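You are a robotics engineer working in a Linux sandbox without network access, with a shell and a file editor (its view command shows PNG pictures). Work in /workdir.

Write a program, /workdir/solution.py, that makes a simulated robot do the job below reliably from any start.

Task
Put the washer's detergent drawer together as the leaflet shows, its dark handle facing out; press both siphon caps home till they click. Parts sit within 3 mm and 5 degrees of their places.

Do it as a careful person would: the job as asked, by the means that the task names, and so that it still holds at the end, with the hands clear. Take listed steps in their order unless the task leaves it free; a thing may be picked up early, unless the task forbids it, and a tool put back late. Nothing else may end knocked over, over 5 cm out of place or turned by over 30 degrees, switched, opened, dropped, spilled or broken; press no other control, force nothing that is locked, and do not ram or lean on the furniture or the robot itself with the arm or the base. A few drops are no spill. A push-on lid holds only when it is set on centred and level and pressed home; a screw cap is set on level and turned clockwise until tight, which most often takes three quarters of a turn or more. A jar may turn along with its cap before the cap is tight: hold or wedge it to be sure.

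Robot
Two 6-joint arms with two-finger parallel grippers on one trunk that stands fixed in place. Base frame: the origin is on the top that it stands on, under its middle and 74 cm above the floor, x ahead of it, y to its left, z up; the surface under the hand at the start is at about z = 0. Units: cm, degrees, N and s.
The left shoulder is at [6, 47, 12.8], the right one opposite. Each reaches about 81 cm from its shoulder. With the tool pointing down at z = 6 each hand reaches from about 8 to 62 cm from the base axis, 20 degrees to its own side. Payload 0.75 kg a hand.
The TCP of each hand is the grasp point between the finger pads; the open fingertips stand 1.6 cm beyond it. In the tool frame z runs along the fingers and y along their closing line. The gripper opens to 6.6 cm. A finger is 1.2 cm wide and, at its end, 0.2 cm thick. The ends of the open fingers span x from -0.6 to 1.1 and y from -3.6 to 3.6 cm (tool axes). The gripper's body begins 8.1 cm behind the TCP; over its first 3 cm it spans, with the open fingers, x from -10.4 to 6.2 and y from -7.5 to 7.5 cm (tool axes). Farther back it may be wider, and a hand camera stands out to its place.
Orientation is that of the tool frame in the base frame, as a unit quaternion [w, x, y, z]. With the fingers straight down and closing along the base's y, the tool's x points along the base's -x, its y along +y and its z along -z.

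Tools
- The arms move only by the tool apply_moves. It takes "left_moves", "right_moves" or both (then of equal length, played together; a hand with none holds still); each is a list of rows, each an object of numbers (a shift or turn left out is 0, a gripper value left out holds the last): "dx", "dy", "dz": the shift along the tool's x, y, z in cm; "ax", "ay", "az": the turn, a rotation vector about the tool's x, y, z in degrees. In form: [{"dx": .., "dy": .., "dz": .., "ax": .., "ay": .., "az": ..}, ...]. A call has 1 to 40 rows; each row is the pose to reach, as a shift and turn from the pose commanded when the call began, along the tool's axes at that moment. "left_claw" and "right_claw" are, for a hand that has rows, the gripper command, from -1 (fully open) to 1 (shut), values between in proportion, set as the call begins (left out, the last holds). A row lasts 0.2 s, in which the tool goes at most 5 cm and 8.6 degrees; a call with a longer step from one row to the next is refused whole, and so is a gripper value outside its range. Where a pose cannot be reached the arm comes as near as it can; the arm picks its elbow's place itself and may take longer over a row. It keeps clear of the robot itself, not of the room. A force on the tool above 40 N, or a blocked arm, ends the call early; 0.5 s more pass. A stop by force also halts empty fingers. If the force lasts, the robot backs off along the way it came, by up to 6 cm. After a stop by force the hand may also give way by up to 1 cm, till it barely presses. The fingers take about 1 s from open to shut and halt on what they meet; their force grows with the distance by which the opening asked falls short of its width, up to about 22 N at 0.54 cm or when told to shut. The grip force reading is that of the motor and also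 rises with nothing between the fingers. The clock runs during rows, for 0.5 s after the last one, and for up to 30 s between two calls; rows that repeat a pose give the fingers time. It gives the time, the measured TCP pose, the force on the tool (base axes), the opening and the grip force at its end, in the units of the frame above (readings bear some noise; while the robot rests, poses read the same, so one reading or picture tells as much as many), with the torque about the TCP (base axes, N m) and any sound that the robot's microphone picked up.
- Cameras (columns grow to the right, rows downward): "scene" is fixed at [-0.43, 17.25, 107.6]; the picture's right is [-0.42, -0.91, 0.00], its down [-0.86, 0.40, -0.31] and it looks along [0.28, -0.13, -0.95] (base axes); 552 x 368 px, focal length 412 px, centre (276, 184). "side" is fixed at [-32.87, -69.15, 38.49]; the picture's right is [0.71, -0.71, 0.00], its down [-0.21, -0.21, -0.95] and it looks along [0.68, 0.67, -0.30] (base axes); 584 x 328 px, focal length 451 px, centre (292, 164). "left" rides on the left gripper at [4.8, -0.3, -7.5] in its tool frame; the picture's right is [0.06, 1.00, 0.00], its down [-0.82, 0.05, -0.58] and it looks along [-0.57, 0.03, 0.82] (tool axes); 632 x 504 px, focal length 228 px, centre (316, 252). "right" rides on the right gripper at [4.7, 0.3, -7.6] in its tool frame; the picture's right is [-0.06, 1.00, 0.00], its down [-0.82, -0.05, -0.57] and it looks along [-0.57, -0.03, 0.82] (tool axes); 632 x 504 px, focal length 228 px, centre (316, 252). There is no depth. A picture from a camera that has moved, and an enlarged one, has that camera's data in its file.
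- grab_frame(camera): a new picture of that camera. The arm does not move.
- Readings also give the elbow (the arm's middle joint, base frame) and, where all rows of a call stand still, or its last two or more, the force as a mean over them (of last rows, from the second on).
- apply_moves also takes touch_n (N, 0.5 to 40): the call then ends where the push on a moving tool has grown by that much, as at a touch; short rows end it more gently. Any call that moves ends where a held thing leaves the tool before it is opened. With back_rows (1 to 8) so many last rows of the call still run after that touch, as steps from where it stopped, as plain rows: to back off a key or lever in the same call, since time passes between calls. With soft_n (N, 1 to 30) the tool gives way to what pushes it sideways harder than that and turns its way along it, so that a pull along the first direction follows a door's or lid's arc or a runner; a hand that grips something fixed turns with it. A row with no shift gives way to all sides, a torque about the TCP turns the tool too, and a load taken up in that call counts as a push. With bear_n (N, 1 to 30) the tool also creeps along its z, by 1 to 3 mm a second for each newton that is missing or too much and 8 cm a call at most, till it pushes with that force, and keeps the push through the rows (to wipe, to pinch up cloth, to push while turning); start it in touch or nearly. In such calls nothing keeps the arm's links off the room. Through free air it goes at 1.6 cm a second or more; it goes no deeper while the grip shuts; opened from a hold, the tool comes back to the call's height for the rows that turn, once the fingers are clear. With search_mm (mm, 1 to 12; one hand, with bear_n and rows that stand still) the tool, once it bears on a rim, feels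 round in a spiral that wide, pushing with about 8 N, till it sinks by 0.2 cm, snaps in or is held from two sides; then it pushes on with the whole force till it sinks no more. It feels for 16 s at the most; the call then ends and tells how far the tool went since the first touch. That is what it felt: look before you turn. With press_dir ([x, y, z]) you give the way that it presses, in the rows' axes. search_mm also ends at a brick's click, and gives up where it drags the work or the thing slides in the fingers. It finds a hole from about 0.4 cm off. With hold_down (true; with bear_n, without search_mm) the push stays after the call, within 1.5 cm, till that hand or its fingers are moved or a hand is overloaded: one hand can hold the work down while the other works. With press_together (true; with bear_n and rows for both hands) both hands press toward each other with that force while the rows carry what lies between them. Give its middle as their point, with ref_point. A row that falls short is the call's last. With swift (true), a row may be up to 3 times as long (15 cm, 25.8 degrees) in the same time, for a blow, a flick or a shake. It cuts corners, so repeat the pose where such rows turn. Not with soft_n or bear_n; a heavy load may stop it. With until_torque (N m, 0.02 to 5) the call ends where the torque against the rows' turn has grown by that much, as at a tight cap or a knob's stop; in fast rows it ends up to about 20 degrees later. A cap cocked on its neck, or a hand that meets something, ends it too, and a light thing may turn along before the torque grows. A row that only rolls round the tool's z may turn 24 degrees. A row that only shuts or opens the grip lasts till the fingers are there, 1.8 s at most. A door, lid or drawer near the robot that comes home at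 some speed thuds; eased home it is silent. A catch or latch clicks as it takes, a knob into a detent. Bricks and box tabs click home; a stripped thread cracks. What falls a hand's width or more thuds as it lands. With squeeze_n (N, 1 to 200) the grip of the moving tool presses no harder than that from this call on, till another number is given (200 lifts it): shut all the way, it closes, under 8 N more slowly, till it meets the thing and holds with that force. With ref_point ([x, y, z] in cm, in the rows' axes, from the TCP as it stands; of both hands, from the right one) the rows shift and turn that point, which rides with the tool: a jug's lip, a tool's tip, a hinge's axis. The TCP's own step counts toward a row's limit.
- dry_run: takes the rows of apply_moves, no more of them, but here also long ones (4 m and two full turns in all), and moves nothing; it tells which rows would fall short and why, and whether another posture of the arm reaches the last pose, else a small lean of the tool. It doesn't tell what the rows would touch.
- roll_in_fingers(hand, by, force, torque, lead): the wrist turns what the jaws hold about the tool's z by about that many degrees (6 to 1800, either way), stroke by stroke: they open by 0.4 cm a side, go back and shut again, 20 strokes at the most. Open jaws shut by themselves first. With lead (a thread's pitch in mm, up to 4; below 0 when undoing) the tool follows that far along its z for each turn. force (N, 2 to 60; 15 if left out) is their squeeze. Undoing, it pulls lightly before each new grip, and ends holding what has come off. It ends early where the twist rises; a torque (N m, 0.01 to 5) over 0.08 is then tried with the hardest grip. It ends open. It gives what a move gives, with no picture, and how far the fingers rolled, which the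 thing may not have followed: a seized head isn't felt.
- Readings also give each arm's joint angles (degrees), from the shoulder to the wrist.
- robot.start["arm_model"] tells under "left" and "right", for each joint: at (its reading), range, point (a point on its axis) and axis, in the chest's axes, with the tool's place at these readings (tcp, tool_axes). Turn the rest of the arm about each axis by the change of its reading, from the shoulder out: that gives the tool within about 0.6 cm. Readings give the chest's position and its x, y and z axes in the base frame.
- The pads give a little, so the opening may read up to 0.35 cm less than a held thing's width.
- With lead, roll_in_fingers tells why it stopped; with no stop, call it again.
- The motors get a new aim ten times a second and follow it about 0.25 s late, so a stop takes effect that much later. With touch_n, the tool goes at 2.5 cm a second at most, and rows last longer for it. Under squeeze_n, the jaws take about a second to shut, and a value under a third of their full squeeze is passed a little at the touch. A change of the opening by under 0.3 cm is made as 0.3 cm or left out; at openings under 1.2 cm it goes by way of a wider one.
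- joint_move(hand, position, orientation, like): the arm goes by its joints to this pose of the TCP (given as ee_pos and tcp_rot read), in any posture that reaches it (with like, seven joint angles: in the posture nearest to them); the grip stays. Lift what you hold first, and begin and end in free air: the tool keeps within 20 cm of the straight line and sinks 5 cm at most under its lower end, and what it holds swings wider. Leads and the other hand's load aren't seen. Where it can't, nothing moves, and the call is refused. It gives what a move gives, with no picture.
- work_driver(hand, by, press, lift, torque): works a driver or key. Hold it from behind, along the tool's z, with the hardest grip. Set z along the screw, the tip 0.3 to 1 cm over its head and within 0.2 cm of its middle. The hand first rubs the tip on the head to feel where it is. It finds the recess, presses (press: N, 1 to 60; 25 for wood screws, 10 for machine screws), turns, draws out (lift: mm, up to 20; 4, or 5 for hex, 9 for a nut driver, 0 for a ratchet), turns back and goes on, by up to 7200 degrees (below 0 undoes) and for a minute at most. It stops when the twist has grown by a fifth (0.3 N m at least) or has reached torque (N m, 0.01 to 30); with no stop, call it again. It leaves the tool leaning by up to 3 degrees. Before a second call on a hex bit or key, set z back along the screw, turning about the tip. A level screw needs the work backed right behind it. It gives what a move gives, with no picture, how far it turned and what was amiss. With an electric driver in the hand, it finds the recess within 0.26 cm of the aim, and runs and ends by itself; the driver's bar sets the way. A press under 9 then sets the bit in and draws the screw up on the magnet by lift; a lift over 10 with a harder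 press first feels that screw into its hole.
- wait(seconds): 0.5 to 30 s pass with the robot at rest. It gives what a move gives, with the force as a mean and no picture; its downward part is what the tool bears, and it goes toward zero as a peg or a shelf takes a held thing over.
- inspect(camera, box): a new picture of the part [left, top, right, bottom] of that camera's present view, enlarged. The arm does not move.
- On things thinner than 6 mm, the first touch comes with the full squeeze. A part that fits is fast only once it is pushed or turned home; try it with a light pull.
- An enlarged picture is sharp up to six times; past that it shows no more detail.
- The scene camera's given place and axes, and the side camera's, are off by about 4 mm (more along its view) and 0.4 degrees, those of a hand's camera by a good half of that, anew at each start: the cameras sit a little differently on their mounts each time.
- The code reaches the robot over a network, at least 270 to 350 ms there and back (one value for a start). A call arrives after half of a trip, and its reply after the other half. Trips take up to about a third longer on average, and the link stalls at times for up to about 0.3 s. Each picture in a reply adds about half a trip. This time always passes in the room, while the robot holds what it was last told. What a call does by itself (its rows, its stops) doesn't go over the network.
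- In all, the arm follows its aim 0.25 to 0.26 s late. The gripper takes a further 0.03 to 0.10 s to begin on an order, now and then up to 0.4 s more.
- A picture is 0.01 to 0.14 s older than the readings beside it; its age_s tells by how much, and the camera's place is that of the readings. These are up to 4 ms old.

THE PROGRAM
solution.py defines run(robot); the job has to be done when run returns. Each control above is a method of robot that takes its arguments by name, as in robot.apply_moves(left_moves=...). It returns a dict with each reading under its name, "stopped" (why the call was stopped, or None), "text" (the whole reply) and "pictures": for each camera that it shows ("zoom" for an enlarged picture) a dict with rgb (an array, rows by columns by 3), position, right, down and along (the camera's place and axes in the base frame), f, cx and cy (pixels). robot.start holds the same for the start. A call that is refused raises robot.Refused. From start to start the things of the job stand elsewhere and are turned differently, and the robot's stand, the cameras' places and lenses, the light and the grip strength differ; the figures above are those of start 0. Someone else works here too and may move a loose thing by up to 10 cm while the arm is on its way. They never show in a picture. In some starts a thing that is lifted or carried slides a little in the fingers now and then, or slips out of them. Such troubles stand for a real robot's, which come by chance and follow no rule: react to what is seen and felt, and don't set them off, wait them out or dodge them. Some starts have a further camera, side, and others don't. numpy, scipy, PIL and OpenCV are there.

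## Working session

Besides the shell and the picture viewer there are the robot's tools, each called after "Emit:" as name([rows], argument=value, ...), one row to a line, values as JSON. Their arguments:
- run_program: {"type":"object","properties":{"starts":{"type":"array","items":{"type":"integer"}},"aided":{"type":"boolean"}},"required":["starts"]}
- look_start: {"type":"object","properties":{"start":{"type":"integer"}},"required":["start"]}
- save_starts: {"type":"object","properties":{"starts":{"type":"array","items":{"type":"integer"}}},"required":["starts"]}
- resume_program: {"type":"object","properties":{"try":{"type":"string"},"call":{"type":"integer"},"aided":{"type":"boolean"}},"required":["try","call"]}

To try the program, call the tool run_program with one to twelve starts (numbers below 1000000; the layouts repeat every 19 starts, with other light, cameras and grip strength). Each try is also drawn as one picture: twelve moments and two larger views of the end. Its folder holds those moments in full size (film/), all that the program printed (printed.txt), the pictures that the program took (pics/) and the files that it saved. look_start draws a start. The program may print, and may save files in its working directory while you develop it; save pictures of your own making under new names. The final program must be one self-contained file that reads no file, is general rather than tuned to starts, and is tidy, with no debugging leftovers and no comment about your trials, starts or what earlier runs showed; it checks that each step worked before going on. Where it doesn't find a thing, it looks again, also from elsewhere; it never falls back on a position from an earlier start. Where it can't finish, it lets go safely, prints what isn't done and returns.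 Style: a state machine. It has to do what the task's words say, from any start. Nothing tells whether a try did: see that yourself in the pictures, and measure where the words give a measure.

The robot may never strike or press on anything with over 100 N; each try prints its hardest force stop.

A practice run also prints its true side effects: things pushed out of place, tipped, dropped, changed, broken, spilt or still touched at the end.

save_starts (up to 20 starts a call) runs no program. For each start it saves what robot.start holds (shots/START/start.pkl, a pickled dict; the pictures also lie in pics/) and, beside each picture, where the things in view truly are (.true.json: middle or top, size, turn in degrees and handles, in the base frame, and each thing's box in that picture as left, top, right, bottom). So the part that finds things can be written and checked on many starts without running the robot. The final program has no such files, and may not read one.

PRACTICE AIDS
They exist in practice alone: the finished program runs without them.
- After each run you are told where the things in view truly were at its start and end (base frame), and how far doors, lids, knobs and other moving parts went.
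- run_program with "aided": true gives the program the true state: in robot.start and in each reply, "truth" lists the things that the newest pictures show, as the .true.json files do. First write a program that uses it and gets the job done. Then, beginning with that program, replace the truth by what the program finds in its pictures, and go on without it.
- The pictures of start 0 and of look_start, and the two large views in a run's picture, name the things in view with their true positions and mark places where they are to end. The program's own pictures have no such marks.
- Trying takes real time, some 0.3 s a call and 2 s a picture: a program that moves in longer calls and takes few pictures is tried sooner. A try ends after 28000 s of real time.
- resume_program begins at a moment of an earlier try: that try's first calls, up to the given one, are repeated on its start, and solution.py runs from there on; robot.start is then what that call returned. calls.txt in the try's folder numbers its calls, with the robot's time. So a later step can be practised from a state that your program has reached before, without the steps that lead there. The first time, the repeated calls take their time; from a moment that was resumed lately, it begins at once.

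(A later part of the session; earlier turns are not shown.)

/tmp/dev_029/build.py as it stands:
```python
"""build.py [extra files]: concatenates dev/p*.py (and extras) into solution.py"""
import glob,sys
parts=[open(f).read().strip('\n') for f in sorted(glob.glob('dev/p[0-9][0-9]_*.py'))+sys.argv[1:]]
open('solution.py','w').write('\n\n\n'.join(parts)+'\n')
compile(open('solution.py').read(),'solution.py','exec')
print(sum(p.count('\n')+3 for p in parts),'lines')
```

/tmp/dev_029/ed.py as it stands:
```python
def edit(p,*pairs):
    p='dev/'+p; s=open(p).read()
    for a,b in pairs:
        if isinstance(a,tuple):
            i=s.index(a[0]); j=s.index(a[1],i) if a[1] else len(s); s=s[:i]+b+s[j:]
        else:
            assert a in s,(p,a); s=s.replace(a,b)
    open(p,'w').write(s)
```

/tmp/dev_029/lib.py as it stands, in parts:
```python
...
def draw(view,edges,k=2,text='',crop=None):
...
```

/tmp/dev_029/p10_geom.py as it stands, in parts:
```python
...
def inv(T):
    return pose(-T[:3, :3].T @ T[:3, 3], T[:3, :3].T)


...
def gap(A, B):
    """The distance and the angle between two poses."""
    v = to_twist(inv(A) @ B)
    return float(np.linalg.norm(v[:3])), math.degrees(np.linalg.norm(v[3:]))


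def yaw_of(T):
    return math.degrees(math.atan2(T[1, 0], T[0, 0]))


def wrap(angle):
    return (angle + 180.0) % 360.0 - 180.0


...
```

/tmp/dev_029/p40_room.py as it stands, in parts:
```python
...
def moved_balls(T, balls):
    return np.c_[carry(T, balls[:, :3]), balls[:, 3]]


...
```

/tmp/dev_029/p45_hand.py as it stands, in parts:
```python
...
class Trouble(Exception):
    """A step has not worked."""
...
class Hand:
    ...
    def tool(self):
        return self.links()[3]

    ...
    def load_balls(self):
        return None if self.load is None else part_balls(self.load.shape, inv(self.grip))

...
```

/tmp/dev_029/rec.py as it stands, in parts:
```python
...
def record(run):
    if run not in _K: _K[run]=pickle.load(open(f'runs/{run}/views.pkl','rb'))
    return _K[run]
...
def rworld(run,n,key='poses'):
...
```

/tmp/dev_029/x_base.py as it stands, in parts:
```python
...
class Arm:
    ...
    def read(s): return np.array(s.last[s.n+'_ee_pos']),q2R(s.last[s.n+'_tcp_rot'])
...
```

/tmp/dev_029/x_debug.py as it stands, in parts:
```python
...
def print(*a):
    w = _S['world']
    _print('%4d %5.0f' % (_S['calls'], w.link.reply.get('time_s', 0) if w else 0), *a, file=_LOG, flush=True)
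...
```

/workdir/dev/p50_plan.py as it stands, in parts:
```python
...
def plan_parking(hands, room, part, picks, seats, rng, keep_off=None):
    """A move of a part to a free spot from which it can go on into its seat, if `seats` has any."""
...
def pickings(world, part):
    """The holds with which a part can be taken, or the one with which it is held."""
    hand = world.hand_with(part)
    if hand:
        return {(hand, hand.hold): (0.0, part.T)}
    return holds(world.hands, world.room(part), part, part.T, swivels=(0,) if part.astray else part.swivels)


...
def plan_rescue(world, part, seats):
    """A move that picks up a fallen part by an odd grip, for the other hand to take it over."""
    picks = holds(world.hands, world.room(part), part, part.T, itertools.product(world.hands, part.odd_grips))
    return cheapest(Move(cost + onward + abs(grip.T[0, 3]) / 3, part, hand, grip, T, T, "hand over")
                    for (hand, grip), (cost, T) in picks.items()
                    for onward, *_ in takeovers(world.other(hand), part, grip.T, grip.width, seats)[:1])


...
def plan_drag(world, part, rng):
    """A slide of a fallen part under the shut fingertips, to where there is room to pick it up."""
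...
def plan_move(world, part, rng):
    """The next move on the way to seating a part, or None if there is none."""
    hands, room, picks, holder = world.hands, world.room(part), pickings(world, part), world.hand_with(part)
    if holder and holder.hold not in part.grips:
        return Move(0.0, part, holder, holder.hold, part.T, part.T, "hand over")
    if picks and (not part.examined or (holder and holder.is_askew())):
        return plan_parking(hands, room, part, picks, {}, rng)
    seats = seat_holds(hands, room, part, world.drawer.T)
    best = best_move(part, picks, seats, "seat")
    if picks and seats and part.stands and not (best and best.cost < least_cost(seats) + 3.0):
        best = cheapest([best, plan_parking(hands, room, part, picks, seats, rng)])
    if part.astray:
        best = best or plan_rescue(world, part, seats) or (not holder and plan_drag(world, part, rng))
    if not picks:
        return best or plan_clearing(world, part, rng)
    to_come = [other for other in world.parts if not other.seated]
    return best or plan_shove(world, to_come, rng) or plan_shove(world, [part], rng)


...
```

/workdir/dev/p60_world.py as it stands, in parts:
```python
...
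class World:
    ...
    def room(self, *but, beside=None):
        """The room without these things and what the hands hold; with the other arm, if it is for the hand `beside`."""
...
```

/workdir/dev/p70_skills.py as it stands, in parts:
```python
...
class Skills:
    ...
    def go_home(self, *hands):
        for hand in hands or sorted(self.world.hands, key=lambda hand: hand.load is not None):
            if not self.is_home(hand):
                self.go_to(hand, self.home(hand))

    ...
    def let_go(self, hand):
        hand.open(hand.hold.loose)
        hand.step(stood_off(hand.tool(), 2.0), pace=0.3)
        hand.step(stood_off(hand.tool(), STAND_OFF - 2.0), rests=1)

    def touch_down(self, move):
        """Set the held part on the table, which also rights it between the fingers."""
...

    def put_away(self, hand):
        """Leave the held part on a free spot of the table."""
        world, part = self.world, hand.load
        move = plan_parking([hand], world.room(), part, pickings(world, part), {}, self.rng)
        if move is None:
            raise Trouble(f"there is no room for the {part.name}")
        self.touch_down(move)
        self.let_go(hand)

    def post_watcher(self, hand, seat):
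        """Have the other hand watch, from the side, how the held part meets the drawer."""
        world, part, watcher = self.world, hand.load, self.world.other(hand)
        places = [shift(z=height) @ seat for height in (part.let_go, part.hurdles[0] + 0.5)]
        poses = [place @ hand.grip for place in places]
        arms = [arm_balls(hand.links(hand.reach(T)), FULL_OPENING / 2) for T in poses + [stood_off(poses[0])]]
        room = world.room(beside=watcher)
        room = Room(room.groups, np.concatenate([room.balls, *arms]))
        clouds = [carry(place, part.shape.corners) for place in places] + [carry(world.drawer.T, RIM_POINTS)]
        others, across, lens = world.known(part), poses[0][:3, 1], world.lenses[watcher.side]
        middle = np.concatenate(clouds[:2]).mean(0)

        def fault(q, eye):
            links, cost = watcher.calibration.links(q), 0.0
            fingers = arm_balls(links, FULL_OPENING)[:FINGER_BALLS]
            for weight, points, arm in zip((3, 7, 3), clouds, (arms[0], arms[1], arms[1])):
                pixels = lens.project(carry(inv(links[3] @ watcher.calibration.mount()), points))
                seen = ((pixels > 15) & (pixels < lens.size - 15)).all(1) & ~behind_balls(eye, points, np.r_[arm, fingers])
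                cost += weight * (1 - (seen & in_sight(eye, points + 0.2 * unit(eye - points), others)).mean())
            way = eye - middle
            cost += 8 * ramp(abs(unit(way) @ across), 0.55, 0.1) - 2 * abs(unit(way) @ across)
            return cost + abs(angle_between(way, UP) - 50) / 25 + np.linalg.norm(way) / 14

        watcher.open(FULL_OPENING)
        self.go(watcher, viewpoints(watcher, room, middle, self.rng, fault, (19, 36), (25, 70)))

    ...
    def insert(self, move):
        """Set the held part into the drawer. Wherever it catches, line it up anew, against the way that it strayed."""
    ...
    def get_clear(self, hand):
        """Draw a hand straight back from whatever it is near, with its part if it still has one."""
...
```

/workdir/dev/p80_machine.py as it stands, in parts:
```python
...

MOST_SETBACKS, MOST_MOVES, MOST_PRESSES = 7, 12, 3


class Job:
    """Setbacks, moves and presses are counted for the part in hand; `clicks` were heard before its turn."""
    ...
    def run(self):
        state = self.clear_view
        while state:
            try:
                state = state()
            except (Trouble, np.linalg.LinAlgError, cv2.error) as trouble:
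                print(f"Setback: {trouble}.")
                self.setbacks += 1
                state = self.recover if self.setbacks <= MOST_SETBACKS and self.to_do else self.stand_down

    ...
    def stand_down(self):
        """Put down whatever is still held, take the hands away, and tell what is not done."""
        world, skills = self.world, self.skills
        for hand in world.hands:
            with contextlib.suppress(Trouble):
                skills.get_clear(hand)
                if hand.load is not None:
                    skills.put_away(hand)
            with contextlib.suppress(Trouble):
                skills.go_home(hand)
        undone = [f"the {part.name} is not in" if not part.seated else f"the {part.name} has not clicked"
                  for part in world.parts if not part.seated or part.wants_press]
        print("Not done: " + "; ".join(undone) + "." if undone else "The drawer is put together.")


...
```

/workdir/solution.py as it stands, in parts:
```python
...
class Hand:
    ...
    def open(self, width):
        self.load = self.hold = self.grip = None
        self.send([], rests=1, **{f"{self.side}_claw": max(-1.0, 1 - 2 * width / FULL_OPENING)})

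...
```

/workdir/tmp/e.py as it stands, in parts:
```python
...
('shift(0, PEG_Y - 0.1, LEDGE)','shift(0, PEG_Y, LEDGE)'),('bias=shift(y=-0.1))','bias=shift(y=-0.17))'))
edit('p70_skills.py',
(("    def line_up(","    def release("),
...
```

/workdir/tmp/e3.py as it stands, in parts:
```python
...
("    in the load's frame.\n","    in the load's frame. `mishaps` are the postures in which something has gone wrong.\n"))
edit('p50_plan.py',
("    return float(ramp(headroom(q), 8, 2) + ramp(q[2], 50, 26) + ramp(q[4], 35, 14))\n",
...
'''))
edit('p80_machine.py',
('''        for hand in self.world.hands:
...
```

```bash
cd /workdir; python - <<'E'
import sys; sys.path.insert(0,'dev')
from ed import edit
edit('p50_plan.py',
("""    if part.astray:
        best = best or plan_rescue(world, part, seats) or (not holder and plan_drag(world, part, rng))
""","""    if holder and part.stands:
        best = best or plan_parking(hands, room, part, picks, {}, rng)
    if part.astray:
        best = best or plan_rescue(world, part, seats) or (not holder and plan_drag(world, part, rng))
"""))
edit('p70_skills.py',
(("    def put_away(self, hand):","    def post_watcher"),'''    def put_away(self, hand):
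        """Leave the held part on a free spot of the table, be it only roughly on the one that was chosen."""
        world, part = self.world, hand.load
        move = plan_parking([hand], world.room(), part, pickings(world, part), {}, self.rng)
        if move is None:
            raise Trouble(f"there is no room for the {part.name}")
        try:
            self.touch_down(move)
        except Trouble:
            if moved_balls(hand.tool(), hand.load_balls())[:, 2].min() > 1.5:
                raise
        self.let_go(hand)

'''))
edit('p80_machine.py',
("""        for hand in world.hands:
            with contextlib.suppress(Trouble):
                skills.get_clear(hand)
                if hand.load is not None:
                    skills.put_away(hand)
            with contextlib.suppress(Trouble):
                skills.go_home(hand)
""","""        for hand in world.hands:
            for _ in range(4):
                with contextlib.suppress(Trouble):
                    skills.get_clear(hand)
                    if hand.load is not None:
                        skills.put_away(hand)
                    skills.go_home(hand)
                    break
"""))
E
grep -n "part_balls" -A12 dev/p40_room.py | head -40; sed -n 200,212p runs/033_start9/log.txt | cut -c1-200
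```

```text
38:def part_balls(shape, T):
39-    """Points all over a shape's bounding box."""
40-    ticks = [np.linspace(lo, hi, 2 + int((hi - lo) / 2.5)) for lo, hi in shape.bounds.T]
41-    return moved_balls(T, np.array([[*p, 0.0] for p in itertools.product(*ticks)]))
42-
43-
44-def ball_gap(some, others):
45-    return float((cdist(some[:, :3], others[:, :3]) - some[:, 3:] - others[:, 3]).min(initial=np.inf))
46-
47-
48-class Room:
49-    """What an arm has to keep clear of: (pose, boxes) groups, and the balls of the other arm."""
50-
 362  1002   locate fascia True [28.74 17.48 33.86  0.87 -0.15  0.46] q0.58 118:l fa0.49 | 119:l fa0.64
 362  1002 TAKE hand over fascia left cost 7.8 lean 18>18
 368  1018   look fascia [28.5 17.5 33.9  0.9 -0.1  0.5] drift [-0.57 0.06 -0.22|-0.0 0.1 0.0] 120:l fa0.82
 370  1021   look fascia [28.6 17.6 33.7  0.9 -0.1  0.5] drift [-0.75 -0.03 0.43|-0.0 0.0 0.0] 121:l fa0.81
 373  1027   close_on w 1.72 TRUE [28.4, 18.8, 33.6] y12.0 t63 z[23.7, 43.4] 
 373  1027   take opening 1.72 slip [-0.03 0.00 0.01|-0.0 0.0 0.0] 
 376  1033   hand_over done 
 382  1052   confirm drawer True [ 22.8  -3.4 -77.6] 123:s dr0.90
 382  1052 TAKE shove drawer right cost 4.6 lean 1>1
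 386  1073   look drawer [ 22.7  -3.5 -78. ] drift [-0.02 -0.01 0.50|0.2 -0.1 -0.0] 124:r dr0.89
 388  1075   look drawer [ 22.7  -3.5 -77.9] drift [-0.05 -0.02 0.53|0.2 -0.2 -0.0] 125:r dr0.94
 393  1085   close_on w 0.26 TRUE [21.6, -2.7, 2.2] y-78.0 t0 z[0.0, 4.4] [24.8, 48.2, 23.3] y-180.0 t46 z[14.3, 32.2] 
 393  1085   take opening 0.26 slip [0.05 0.00 0.01|-0.0 0.2 -0.0] 
```

```bash
cd /workdir; python dev/build.py dev/x_debug.py; cat dev/lib.py | head -20; cat > dev/t60.py <<'E'
from rec import *
import time
w=rworld('033_start9',123)
k=record('033_start9')[123]
fa=w.parts[-1]; h=w.hands[0] if w.hands[0].side=='left' else w.hands[1]
i=w.hands.index(h); G=inv(fa.T)@k['tools'][i]
g=min(fa.grips,key=lambda g: gap(g.T,G)[0]+gap(g.T,G)[1]/10); print(fa.grips.index(g),gap(g.T,G))
h.load,h.hold,h.grip=fa,g,G; fa.examined=True; w.drawer_at_first=w.drawer.T; w.side_wall=59.5
rng=np.random.default_rng(0)
for n in range(2):
    t=time.time(); m=plan_move(w,fa,rng); print(m and (m.purpose,m.hand.side,round(m.cost,1),m.end[:3,3].round(1),yaw_of(m.end)),time.time()-t)
h.load=h.hold=h.grip=None; fa.T=m.end
m=plan_move(w,fa,rng); print(m and (m.purpose,m.hand.side,round(m.cost,1),m.end[:3,3].round(1),yaw_of(m.end)))
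E
python dev/t60.py
```

```text
2546 lines
import glob,os,pickle,sys,json,time
from PIL import Image,ImageDraw
_d=os.path.dirname(os.path.abspath(__file__))
for _f in sorted(glob.glob(_d+'/p[0-9][0-9]_*.py')):
    exec(compile(open(_f).read(),_f,'exec'))
if os.path.exists('tmp/a.png'): os.remove('tmp/a.png')
np.set_printoptions(precision=2,suppress=True,linewidth=170)
def draw(view,edges,k=2,text='',crop=None):
    im=cv2.resize(view.rgb.clip(0,255).astype(np.uint8),None,fx=k,fy=k,interpolation=cv2.INTER_CUBIC)
    for e in edges:
        if e.view is not view or not len(e.p): continue
        u=view.pixels(carry(e.part.T,e.p))
        if hasattr(e,'found'):
            ok=((np.abs(e.misfit()[0])<2*e.sharpness()[:,None])*e.weight).max(1)>0.2; op=e.open
        else: ok=op=np.ones(len(u),bool)
        for q,o,v in zip(u,ok,op):
            cv2.circle(im,tuple(np.round(((q+.5)*k-.5)*16).astype(int)),16,(0,255,255) if o else (255,0,0) if v else (255,0,255),-1,cv2.LINE_AA,4)
    if crop is not None: im=np.ascontiguousarray(im[int(crop[1]*k):int(crop[3]*k),int(crop[0]*k):int(crop[2]*k)])
    if text: cv2.putText(im,text,(5,20),0,0.6,(255,255,0),2)
    return im
1 (0.029844945429743315, 0.0385362209217116)
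('park', 'left', np.float64(3.5), array([38.6, 37.4,  0. ]), -87.58689295395271) 1.19185209274292
('park', 'left', np.float64(3.4), array([27.8, 37.8,  0. ]), 39.70918892269987) 1.0408358573913574
('park', 'left', np.float64(8.0), array([43.5,  1.2,  0. ]), -98.14126958045888)
```

```bash
cd /workdir; python dev/build.py; awk 'length>130' solution.py | wc -l; awk '{ if (length>m) m=length } END {print m}' solution.py; python -m pyflakes solution.py 2>&1 | head; python - <<'E'
import ast,re,collections
src=open('solution.py').read(); tree=ast.parse(src)
names=collections.Counter(re.findall(r'[A-Za-z_][A-Za-z_0-9]*',src))
for n in ast.walk(tree):
    if isinstance(n,(ast.FunctionDef,ast.ClassDef)) and names[n.name]<2: print('unused def',n.name)
    if isinstance(n,ast.Name) and isinstance(n.ctx,ast.Store) and names[n.id]<2: print('unused name',n.id,n.lineno)
    if isinstance(n,ast.Attribute) and isinstance(n.ctx,ast.Store) and names[n.attr]<2: print('unused attr',n.attr,n.lineno)
    if isinstance(n,ast.FunctionDef):
        used={m.id for m in ast.walk(n) if isinstance(m,ast.Name) and isinstance(m.ctx,ast.Load)}
        for a in n.args.args:
            if a.arg not in used and a.arg!='self': print('unused arg',n.name,a.arg)
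        for m in ast.walk(n):
            if isinstance(m,ast.Name) and isinstance(m.ctx,ast.Store) and m.id not in used and m.id!='_': print('unused local',n.name,m.id)
E
grep -n -E "print\(|open\(|truth|pickle|start [0-9]|trial|tried|TODO|debug" solution.py | grep -v -E "hand\.open|watcher\.open|def open" ; cat dev/p00_head.py dev/p10_geom.py dev/p15_kin.py dev/p17_calib.py
```

```text
2427 lines
0
130
python3.13: No module named pyflakes
unused def wrap
unused arg fault q
unused arg fault q
1745:        A fit that has strayed from its start is tried again from where it has got to, with the lookalikes.
2303:                print(f"Setback: {trouble}.")
2421:        print("Not done: " + "; ".join(undone) + "." if undone else "The drawer is put together.")
import collections
import contextlib
import functools
import itertools
import math

import cv2
import numpy as np
from scipy.spatial.distance import cdist
from scipy.spatial.transform import Rotation

# ----------------------------------------------------------------------------
# Poses: 4 x 4 matrices in cm; angles are degrees unless a name says otherwise
# ----------------------------------------------------------------------------

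UP = np.array([0.0, 0.0, 1.0])


def unit(v):
    v = np.asarray(v, float)
    return v / np.maximum(np.linalg.norm(v, axis=-1, keepdims=True), 1e-12)


def pose(p=(0, 0, 0), R=None):
    T = np.eye(4)
    T[:3, 3] = p
    if R is not None:
        T[:3, :3] = R
    return T


def shift(x=0.0, y=0.0, z=0.0):
    return pose((x, y, z))


def turn(axis, angle):
    c, s = math.cos(math.radians(angle)), math.sin(math.radians(angle))
    i, j = {"x": (1, 2), "y": (2, 0), "z": (0, 1)}[axis]
    T = np.eye(4)
    T[i, i], T[i, j], T[j, i], T[j, j] = c, -s, s, c
    return T


def inv(T):
    return pose(-T[:3, :3].T @ T[:3, 3], T[:3, :3].T)


def carry(T, points):
    return np.asarray(points, float) @ T[:3, :3].T + T[:3, 3]


def from_twist(v):
    """The pose for a shift (cm) and a rotation vector (radians)."""
    return pose(v[:3], cv2.Rodrigues(np.array(v[3:], float))[0])


def to_twist(T):
    return np.r_[T[:3, 3], Rotation.from_matrix(T[:3, :3]).as_rotvec()]


def gap(A, B):
    """The distance and the angle between two poses."""
    v = to_twist(inv(A) @ B)
    return float(np.linalg.norm(v[:3])), math.degrees(np.linalg.norm(v[3:]))


def yaw_of(T):
    return math.degrees(math.atan2(T[1, 0], T[0, 0]))


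def wrap(angle):
    return (angle + 180.0) % 360.0 - 180.0


def angle_between(a, b):
    return math.degrees(math.acos(float(np.clip(unit(a) @ unit(b), -1, 1))))


def skew(v):
    return np.array([[0, -v[2], v[1]], [v[2], 0, -v[0]], [-v[1], v[0], 0]])


def adjoint(T):
    A = np.zeros((6, 6))
    A[:3, :3] = A[3:, 3:] = T[:3, :3]
    A[:3, 3:] = skew(T[:3, 3]) @ T[:3, :3]
    return A


# ----------------------------------------------------------------------------
# Kinematics of an arm
# ----------------------------------------------------------------------------

SHOULDER = np.array([6.0, 47.0, 12.8])
UPPER_ARM, FOREARM, HAND = np.array([6.0, 0.0, 30.0]), 30.0, 20.0
SIDE = {"left": -1, "right": 1}
# The waist stops short of its range: beyond this the arm meets the robot's body.
JOINT_LOW = np.array([-55.0, -70.0, 20.0, -120.0, 12.0, -168.0])
JOINT_HIGH = np.array([76.0, 66.0, 160.0, 120.0, 122.0, 168.0])
COMMAND_HIGH = np.r_[JOINT_HIGH[0] + 0.2, JOINT_HIGH[1:] + 5]
# About how far a degree of each joint moves the hand, in cm.
LEVERS = np.array([0.8, 0.8, 0.7, 0.35, 0.35, 0.15])


def headroom(q):
    return float(np.minimum(q - JOINT_LOW, JOINT_HIGH - q).min())


def shoulder(side):
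    return SHOULDER * (1, -SIDE[side], 1)


def chain(side, q):
    """The poses of the shoulder, the elbow, the wrist and the tool."""
    s = SIDE[side]
    base = pose(shoulder(side)) @ turn("z", s * q[0]) @ turn("y", q[1])
    elbow = base @ pose(UPPER_ARM) @ turn("y", q[2])
    wrist = elbow @ shift(z=FOREARM) @ turn("z", s * q[3]) @ turn("y", q[4])
    return base, elbow, wrist, wrist @ turn("z", s * q[5]) @ shift(z=HAND)


def joints_for(side, T):
    """The joint angles, elbow up, for a tool pose; None if it is too far off."""
    s, upper = SIDE[side], math.hypot(UPPER_ARM[0], UPPER_ARM[2])
    x, y, z = T[:3, 3] - HAND * T[:3, 2] - shoulder(side)
    reach = math.sqrt(x * x + y * y + z * z)
    if not 5 < reach < upper + FOREARM:
        return None
    waist, slope = math.degrees(math.atan2(y, x)), math.degrees(math.acos(z / reach))
    first = slope - math.degrees(math.acos((reach ** 2 + upper ** 2 - FOREARM ** 2) / (2 * reach * upper)))
    second = slope + math.degrees(math.acos((reach ** 2 + FOREARM ** 2 - upper ** 2) / (2 * reach * FOREARM)))
    lift = first - math.degrees(math.atan2(UPPER_ARM[0], UPPER_ARM[2]))
    R = (turn("z", waist) @ turn("y", second))[:3, :3].T @ T[:3, :3]
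    roll, pitch, spin = math.atan2(R[1, 2], R[0, 2]), math.acos(min(1, max(-1, R[2, 2]))), math.atan2(R[2, 1], -R[2, 0])
    return np.array([s * waist, lift, second - lift, s * math.degrees(roll), math.degrees(pitch), s * math.degrees(spin)])


class Calibration:
    """How an arm truly stands for given readings: offsets of its joints, base and camera."""

    PRIOR = np.r_[np.full(6, 2.5), 0.7, 0.7, 0.3, np.full(3, 0.22), np.radians(np.full(3, 0.25))]
    NOISE = np.r_[np.full(3, 0.1), np.radians(np.full(3, 0.17))]

    def __init__(self, side, mount):
        self.side, self.told_mount = side, mount
        self.offsets, self.covariance = np.zeros(15), np.diag(self.PRIOR ** 2)
        self.sightings = []

    def is_done(self):
        return len(self.sightings) >= 5

    def mount(self):
        return self.told_mount @ from_twist(self.offsets[9:])

    def links(self, q):
        return [shift(*self.offsets[6:9]) @ T for T in chain(self.side, q + self.offsets[:6])]

    def camera(self, q):
        return self.links(q)[3] @ self.mount()

    def readings_for(self, T):
        q = joints_for(self.side, shift(*-self.offsets[6:9]) @ T)
        return None if q is None else q - self.offsets[:6]

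    def _slopes(self, q):
        back, kept = inv(self.camera(q)), self.offsets
        columns = []
        for nudge in 1e-4 * np.eye(len(kept)):
            self.offsets = kept + nudge
            columns.append(to_twist(back @ self.camera(q)) / 1e-4)
        self.offsets = kept
        return np.array(columns).T

    def doubt(self, q):
        """The covariance of the camera's pose at these readings."""
        J = self._slopes(q)
        return J @ self.covariance @ J.T + np.diag(self.NOISE ** 2)

    def learn(self, q, camera, covariance):
        """Take in where the camera was found to be at these readings."""
        self.sightings.append((q, camera, np.linalg.inv(covariance + np.diag(self.NOISE ** 2))))
        for _ in range(2):
            H, b = np.diag(self.PRIOR ** -2.0), -self.offsets / self.PRIOR ** 2
            for joints, seen, weight in self.sightings:
                J = self._slopes(joints)
                H, b = H + J.T @ weight @ J, b + J.T @ weight @ to_twist(inv(self.camera(joints)) @ seen)
            self.covariance = np.linalg.inv(H)
            self.offsets = self.offsets + self.covariance @ b
```

```bash
cd /workdir; cat dev/p40_room.py; grep -n -E '^\s*#|"""' dev/p20_shapes.py dev/p30_vision.py dev/p35_find.py | cut -d: -f3- | cut -c1-150
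```

```text
# ----------------------------------------------------------------------------
# Keeping clear: the arms are balls (x, y, z, radius), the room is boxes
# ----------------------------------------------------------------------------

# A finger's sections: z, half of the spread along x, y beyond the opening, radius.
FINGER = np.array([[1.35, 0.38, 0.08, 0.24], [0.6, 0.55, 0.28, 0.34], [-0.3, 0.75, 0.5, 0.5], [-1.6, 1.05, 0.95, 0.75],
                   [-3.2, 1.4, 1.4, 1.05], [-5.2, 2.0, 1.65, 1.25], [-7.0, 1.3, 1.65, 1.5]])
FINGER_BALLS = 4 * len(FINGER)
PALM = np.array([[x, y, -9.2, 2.4] for x in (-1.0, 1.0) for y in (-6.2, -3.1, 0, 3.1, 6.2)]
                + [[4.7, 0, -8.3, 2.0], [-8.5, -0.8, -12.2, 3.5], [-8.5, 0.8, -12.2, 3.5], [-4.5, 0, -12.5, 2.6],
                   [0, 0, -13, 3.8]])
WRIST = np.array([[0, 0, -16.5, 4.0], [0, 0, -20, 4.6]])
LOWER_LINK = np.array([[0, 0, z, r] for z, r in ((0, 5.5), (5, 4.5), (10, 4.2), (15, 4.0), (20, 4.6), (25, 4.6))])
UPPER_LINK = np.array([[0, 0, z, 4.8] for z in (14, 20, 26, 30)])
MAST_AND_HEAD = np.array([[x - 0.29 * z, y, z, 1.5] for x, y, z in [*itertools.product([2.0], [0], range(6, 68, 2)),
                                                                    *itertools.product((5.6, 7.4), (-3, -1, 1, 3), (64, 69))]])
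FURNITURE = np.array([slab(0, 0, 11, 11, 0, 4.5), block(-50, 2.5, -3, 3, 0, 120)]
                     + [slab(6, y, size, size, 0, top) for y in (-47, 47) for size, top in ((19, 2.5), (12, 8))])


def moved_balls(T, balls):
    return np.c_[carry(T, balls[:, :3]), balls[:, 3]]


@functools.lru_cache(maxsize=64)
def tool_balls(opening):
    fingers = [[sx * x, sy * (y + opening / 2), z, r] for sy in (-1, 1) for z, x, y, r in FINGER for sx in (-1, 1)]
    return np.r_[fingers, PALM, WRIST]


def arm_balls(links, opening):
    """The fingers, the rest of the hand, the wrist and the two links, in that order."""
    base, elbow, _, tool = links
    return np.r_[moved_balls(tool, tool_balls(round(opening, 1))), moved_balls(elbow, LOWER_LINK),
                 moved_balls(base, UPPER_LINK)]


def part_balls(shape, T):
    """Points all over a shape's bounding box."""
    ticks = [np.linspace(lo, hi, 2 + int((hi - lo) / 2.5)) for lo, hi in shape.bounds.T]
    return moved_balls(T, np.array([[*p, 0.0] for p in itertools.product(*ticks)]))


def ball_gap(some, others):
    return float((cdist(some[:, :3], others[:, :3]) - some[:, 3:] - others[:, 3]).min(initial=np.inf))


class Room:
    """What an arm has to keep clear of: (pose, boxes) groups, and the balls of the other arm."""

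    def __init__(self, groups, balls=np.zeros((0, 4))):
        self.groups, self.balls = list(groups), balls
        frames = np.array([inv(T @ pose(box.mean(0)))[:3] for T, boxes in self.groups for box in boxes])
        self.axes, self.origins = frames[:, :, :3].reshape(-1, 3).T, frames[:, :, 3].reshape(-1)
        self.halves = np.array([(box[1] - box[0]) / 2 for _, boxes in self.groups for box in boxes])

    def plus(self, shape, T):
        return Room(self.groups + [(T, shape.boxes)], self.balls)

    def gap(self, balls, table=True):
        """The least distance of these balls from anything."""
        out = np.abs(balls[:, :3] @ self.axes + self.origins).reshape(len(balls), -1, 3) - self.halves
        distance = np.sqrt((np.maximum(out, 0) ** 2).sum(2)) + np.minimum(out.max(2), 0)
        least = min((distance.min(1) - balls[:, 3]).min(), ball_gap(balls, self.balls) - 1.0)
        return min(least, (balls[:, 2] - balls[:, 3]).min()) if table else least

    def clearance(self, links, opening, load=None):
        """The least gap of an arm, with the balls of its load in the tool's frame, from the room and itself."""
        balls = arm_balls(links, opening)
        if load is not None:
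            balls = np.r_[moved_balls(links[3], load), balls]
        rest = len(WRIST) + len(LOWER_LINK) + len(UPPER_LINK)
        own = ball_gap(balls[:-rest - 1], balls[len(WRIST) - rest:-len(UPPER_LINK) - 1])
        own = min(own, ball_gap(balls[:-rest], balls[-len(UPPER_LINK):]))
        return min(self.gap(balls), own + 2.0, 0.55 * (3.0 - intrusion(links, opening)))


# Somewhere within these boxes about the feet of the arms, the robot lets a hand go no farther.
KEEP_OUT = Room([(shift(SHOULDER[0], y), [slab(0, 0, 24.5, 31, 0, 9), slab(0, 0, 13, 26, 0, 19)]) for y in (-47, 47)])


def intrusion(links, opening):
    return -KEEP_OUT.gap(moved_balls(links[3], tool_balls(round(opening, 1))), table=False)
# ----------------------------------------------------------------------------
# Shapes of the parts
# ----------------------------------------------------------------------------
    """A part of one colour, made of blocks and upright rods, with points along its edges.
    """
        """Per outer edge: points, the normals of its two faces, and no mark colour."""
        """Per side of a patch: points, its normal, the way out of it, and its colour."""
        """Edges facing an eye: points, tangents, ways outward, kinds and colours.
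        """
        # Seen from close by at a glancing angle, the side shines and shows no paint.
        """How far toward each point, as a fraction of the way, a ray from the eye meets the shape."""
    """A body with other shapes fixed to it, each at a pose that is square to the body."""
# ----------------------------------------------------------------------------
# Seeing: shapes are fitted to the edges in pictures
# ----------------------------------------------------------------------------
    """How much each pixel looks like a paint, from 0 to 1."""
    """The gains that make the brightest things in a picture neutral."""
    """A picture; `camera` is the node of the camera that took it.
    """
        """Where the rays through pixels cross the height z."""
        """Mark what differs from a whole picture that the same camera took earlier."""
        """A mask of the outlines around clouds of points."""
    """The edges of a part that a view should show, and where it shows such edges."""
        """Look `reach` pixels to each side of every point and keep the best few edges."""
        """For the present poses: pixels to each edge found, and their slopes for part and camera."""
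        """The spread, in pixels, of well-fitted edges."""
        """For the points that can be seen: how surely each lies on an edge, and the way that it tells a shift."""
    """What is known beforehand of a node's pose, in the frame of `base` if there is one."""
    """Move the nodes so that the edges fit; returns the covariance of their poses."""
    """Fit the tied nodes to (view, part) pairs, from `reach` cm off down to a fraction of a pixel."""
# ----------------------------------------------------------------------------
# Finding a thing that rests on the table
# ----------------------------------------------------------------------------
    """For a shape at rest: points within it, and pairs of points beside it of which one always shows what is behind."""
    # Higher up, a wall may be behind the thing.
    """Rates places (x, y, yaw) of a thing that lies as at `rest`, by how well its paint fills its outline in a view."""
        """The best (rate, pose) pairs, from different spots or, for a thing that is astray, with different yaws."""
    """The tie of a thing that rests on the table: it can slide and turn, but hardly tilt unless it is astray."""
    """Poses of a fallen thing that look much like T from an eye, though higher or lower, tilted or turned over."""
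    """The pose T of a held thing once it has slid and turned between the fingertips of a tool."""
    """Whether a part that is off its seat would lie within the table or a thing, even if it were a little higher."""
    """How well edges bear a fit out, from 0 to 1: on the whole, and for the shift that they tell worst.
    """
    """Fit from each start, a list of (node, pose), and keep the best; returns the first thing's soundness and the covariance.
    """
    """Fit a thing on the table, which may have slid a little, and the hands' cameras that see it."""
    """Fit a part that may lie in any of these ways, or be turned over from the best of them."""
    """The tie of a part between flat fingers: it can slide and turn along them, but not across."""
    """Fit a part that may have slid or turned between the fingertips of a tool, and the camera of that tool."""
    """Fit a part that should be in its seat, but may stand higher or ride up at one side."""
    """1 if the part lies the way round it is thought to, -1 if the other way, and 0 if the view does not tell."""
    """Which points no thing hides from an eye."""
```

```bash
cd /workdir; grep -l Traceback runs/02[4-9]*/log.txt runs/03*/log.txt 2>/dev/null | while read f; do echo $f $(grep -E "Error" $f | tail -1 | cut -c1-150); done; grep -n "wrap(" dev/*.py | grep -v _wrap | cut -d: -f1 | sort | uniq -c; grep -c yaw_of solution.py
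```

```text
runs/029_start3/log.txt
      1 dev/old_020.py
      1 dev/old_021.py
      1 dev/old_022.py
      1 dev/p10_geom.py
      1 dev/t14.py
      1 dev/t16.py
      1 dev/t17.py
2
```

```bash
cd /workdir; grep -A30 Traceback runs/029_start3/log.txt | tail -12 | cut -c1-170
```

```text
    return np.concatenate([self._values(self.inner, 0.5, some, inner).mean(1)
                           ~~~~~~~~~~~~^^^^^^^^^^^^^^^^^^^^^^^^^^^^^^
  File "solution.py", line 825, in _values
    return self.view.sample(image, self.view.pixels(moved), outside).reshape(len(places), *points.shape[:-1])
           ~~~~~~~~~~~~~~~~^^^^^^^^^^^^^^^^^^^^^^^^^^^^^^^^^^^^^^^^^
  File "solution.py", line 620, in sample
    values = cv2.remap(image, grid, None, cv2.INTER_LINEAR, borderValue=(outside,) * 3)
cv2.error: OpenCV(4.12.0) /io/opencv/modules/imgproc/src/imgwarp.cpp:1703: error: (-215:Assertion failed) !_map1.empty() in function 'remap'


 452  1011 
 452  1011 calls 452 real 1369 seated 2
```

```bash
cd /workdir; python - <<'E'
import sys; sys.path.insert(0,'dev')
from ed import edit
edit('p10_geom.py',('''def wrap(angle):
    return (angle + 180.0) % 360.0 - 180.0


''',''))
edit('lib.py',("def draw(","def wrap(a): return (a+180.0)%360.0-180.0\ndef draw("))
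edit('p00_head.py',("import collections\n",'''"""Puts a washer's detergent drawer together: siphon caps, dividers, gate, inserts and, handle out, the fascia.

The scene camera finds the things, and the hands' cameras calibrate the soft arms on the drawer. Each part is
then gripped, lined up under the eyes of both hands, lowered by feel, and looked at once more in its seat.
The state machine that runs the job is the class Job at the end of this file.
"""

import collections
'''))
edit('p80_machine.py',
("MOST_SETBACKS, MOST_MOVES, MOST_PRESSES = 7, 12, 3\n","""MOST_SETBACKS, MOST_MOVES, MOST_PRESSES = 7, 12, 3
# Apart from a step that has not worked, a fit may break down on a picture that shows too little.
SETBACKS = (Trouble, ValueError, LookupError, cv2.error)
"""),
("except (Trouble, np.linalg.LinAlgError, cv2.error) as trouble:","except SETBACKS as trouble:"),
("""                with contextlib.suppress(Trouble):
                    skills.get_clear(hand)""","""                with contextlib.suppress(*SETBACKS):
                    skills.get_clear(hand)"""))
E
python dev/build.py; head -12 solution.py; tail -32 solution.py; cp -r dev /tmp/dev_034
```

```text
2432 lines
"""Puts a washer's detergent drawer together: siphon caps, dividers, gate, inserts and, handle out, the fascia.

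The scene camera finds the things, and the hands' cameras calibrate the soft arms on the drawer. Each part is
then gripped, lined up under the eyes of both hands, lowered by feel, and looked at once more in its seat.
The state machine that runs the job is the class Job at the end of this file.
"""

import collections
import contextlib
import functools
import itertools
import math
        return self.survey if self.part.wants_press and self.presses < MOST_PRESSES else self.next_part

    def next_part(self):
        self.to_do.pop(0)
        self.setbacks, self.moves, self.presses, self.clicks = 0, 0, 0, self.world.link.clicks
        return self.survey if self.to_do else self.stand_down

    def recover(self):
        for hand in self.world.hands:
            if not self.skills.is_home(hand):
                hand.mishaps.append(hand.joints())
                self.skills.get_clear(hand)
        return self.survey

    def stand_down(self):
        """Put down whatever is still held, take the hands away, and tell what is not done."""
        world, skills = self.world, self.skills
        for hand in world.hands:
            for _ in range(4):
                with contextlib.suppress(*SETBACKS):
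                    skills.get_clear(hand)
                    if hand.load is not None:
                        skills.put_away(hand)
                    skills.go_home(hand)
                    break
        undone = [f"the {part.name} is not in" if not part.seated else f"the {part.name} has not clicked"
                  for part in world.parts if not part.seated or part.wants_press]
        print("Not done: " + "; ".join(undone) + "." if undone else "The drawer is put together.")


def run(robot):
    Job(robot).run()
```

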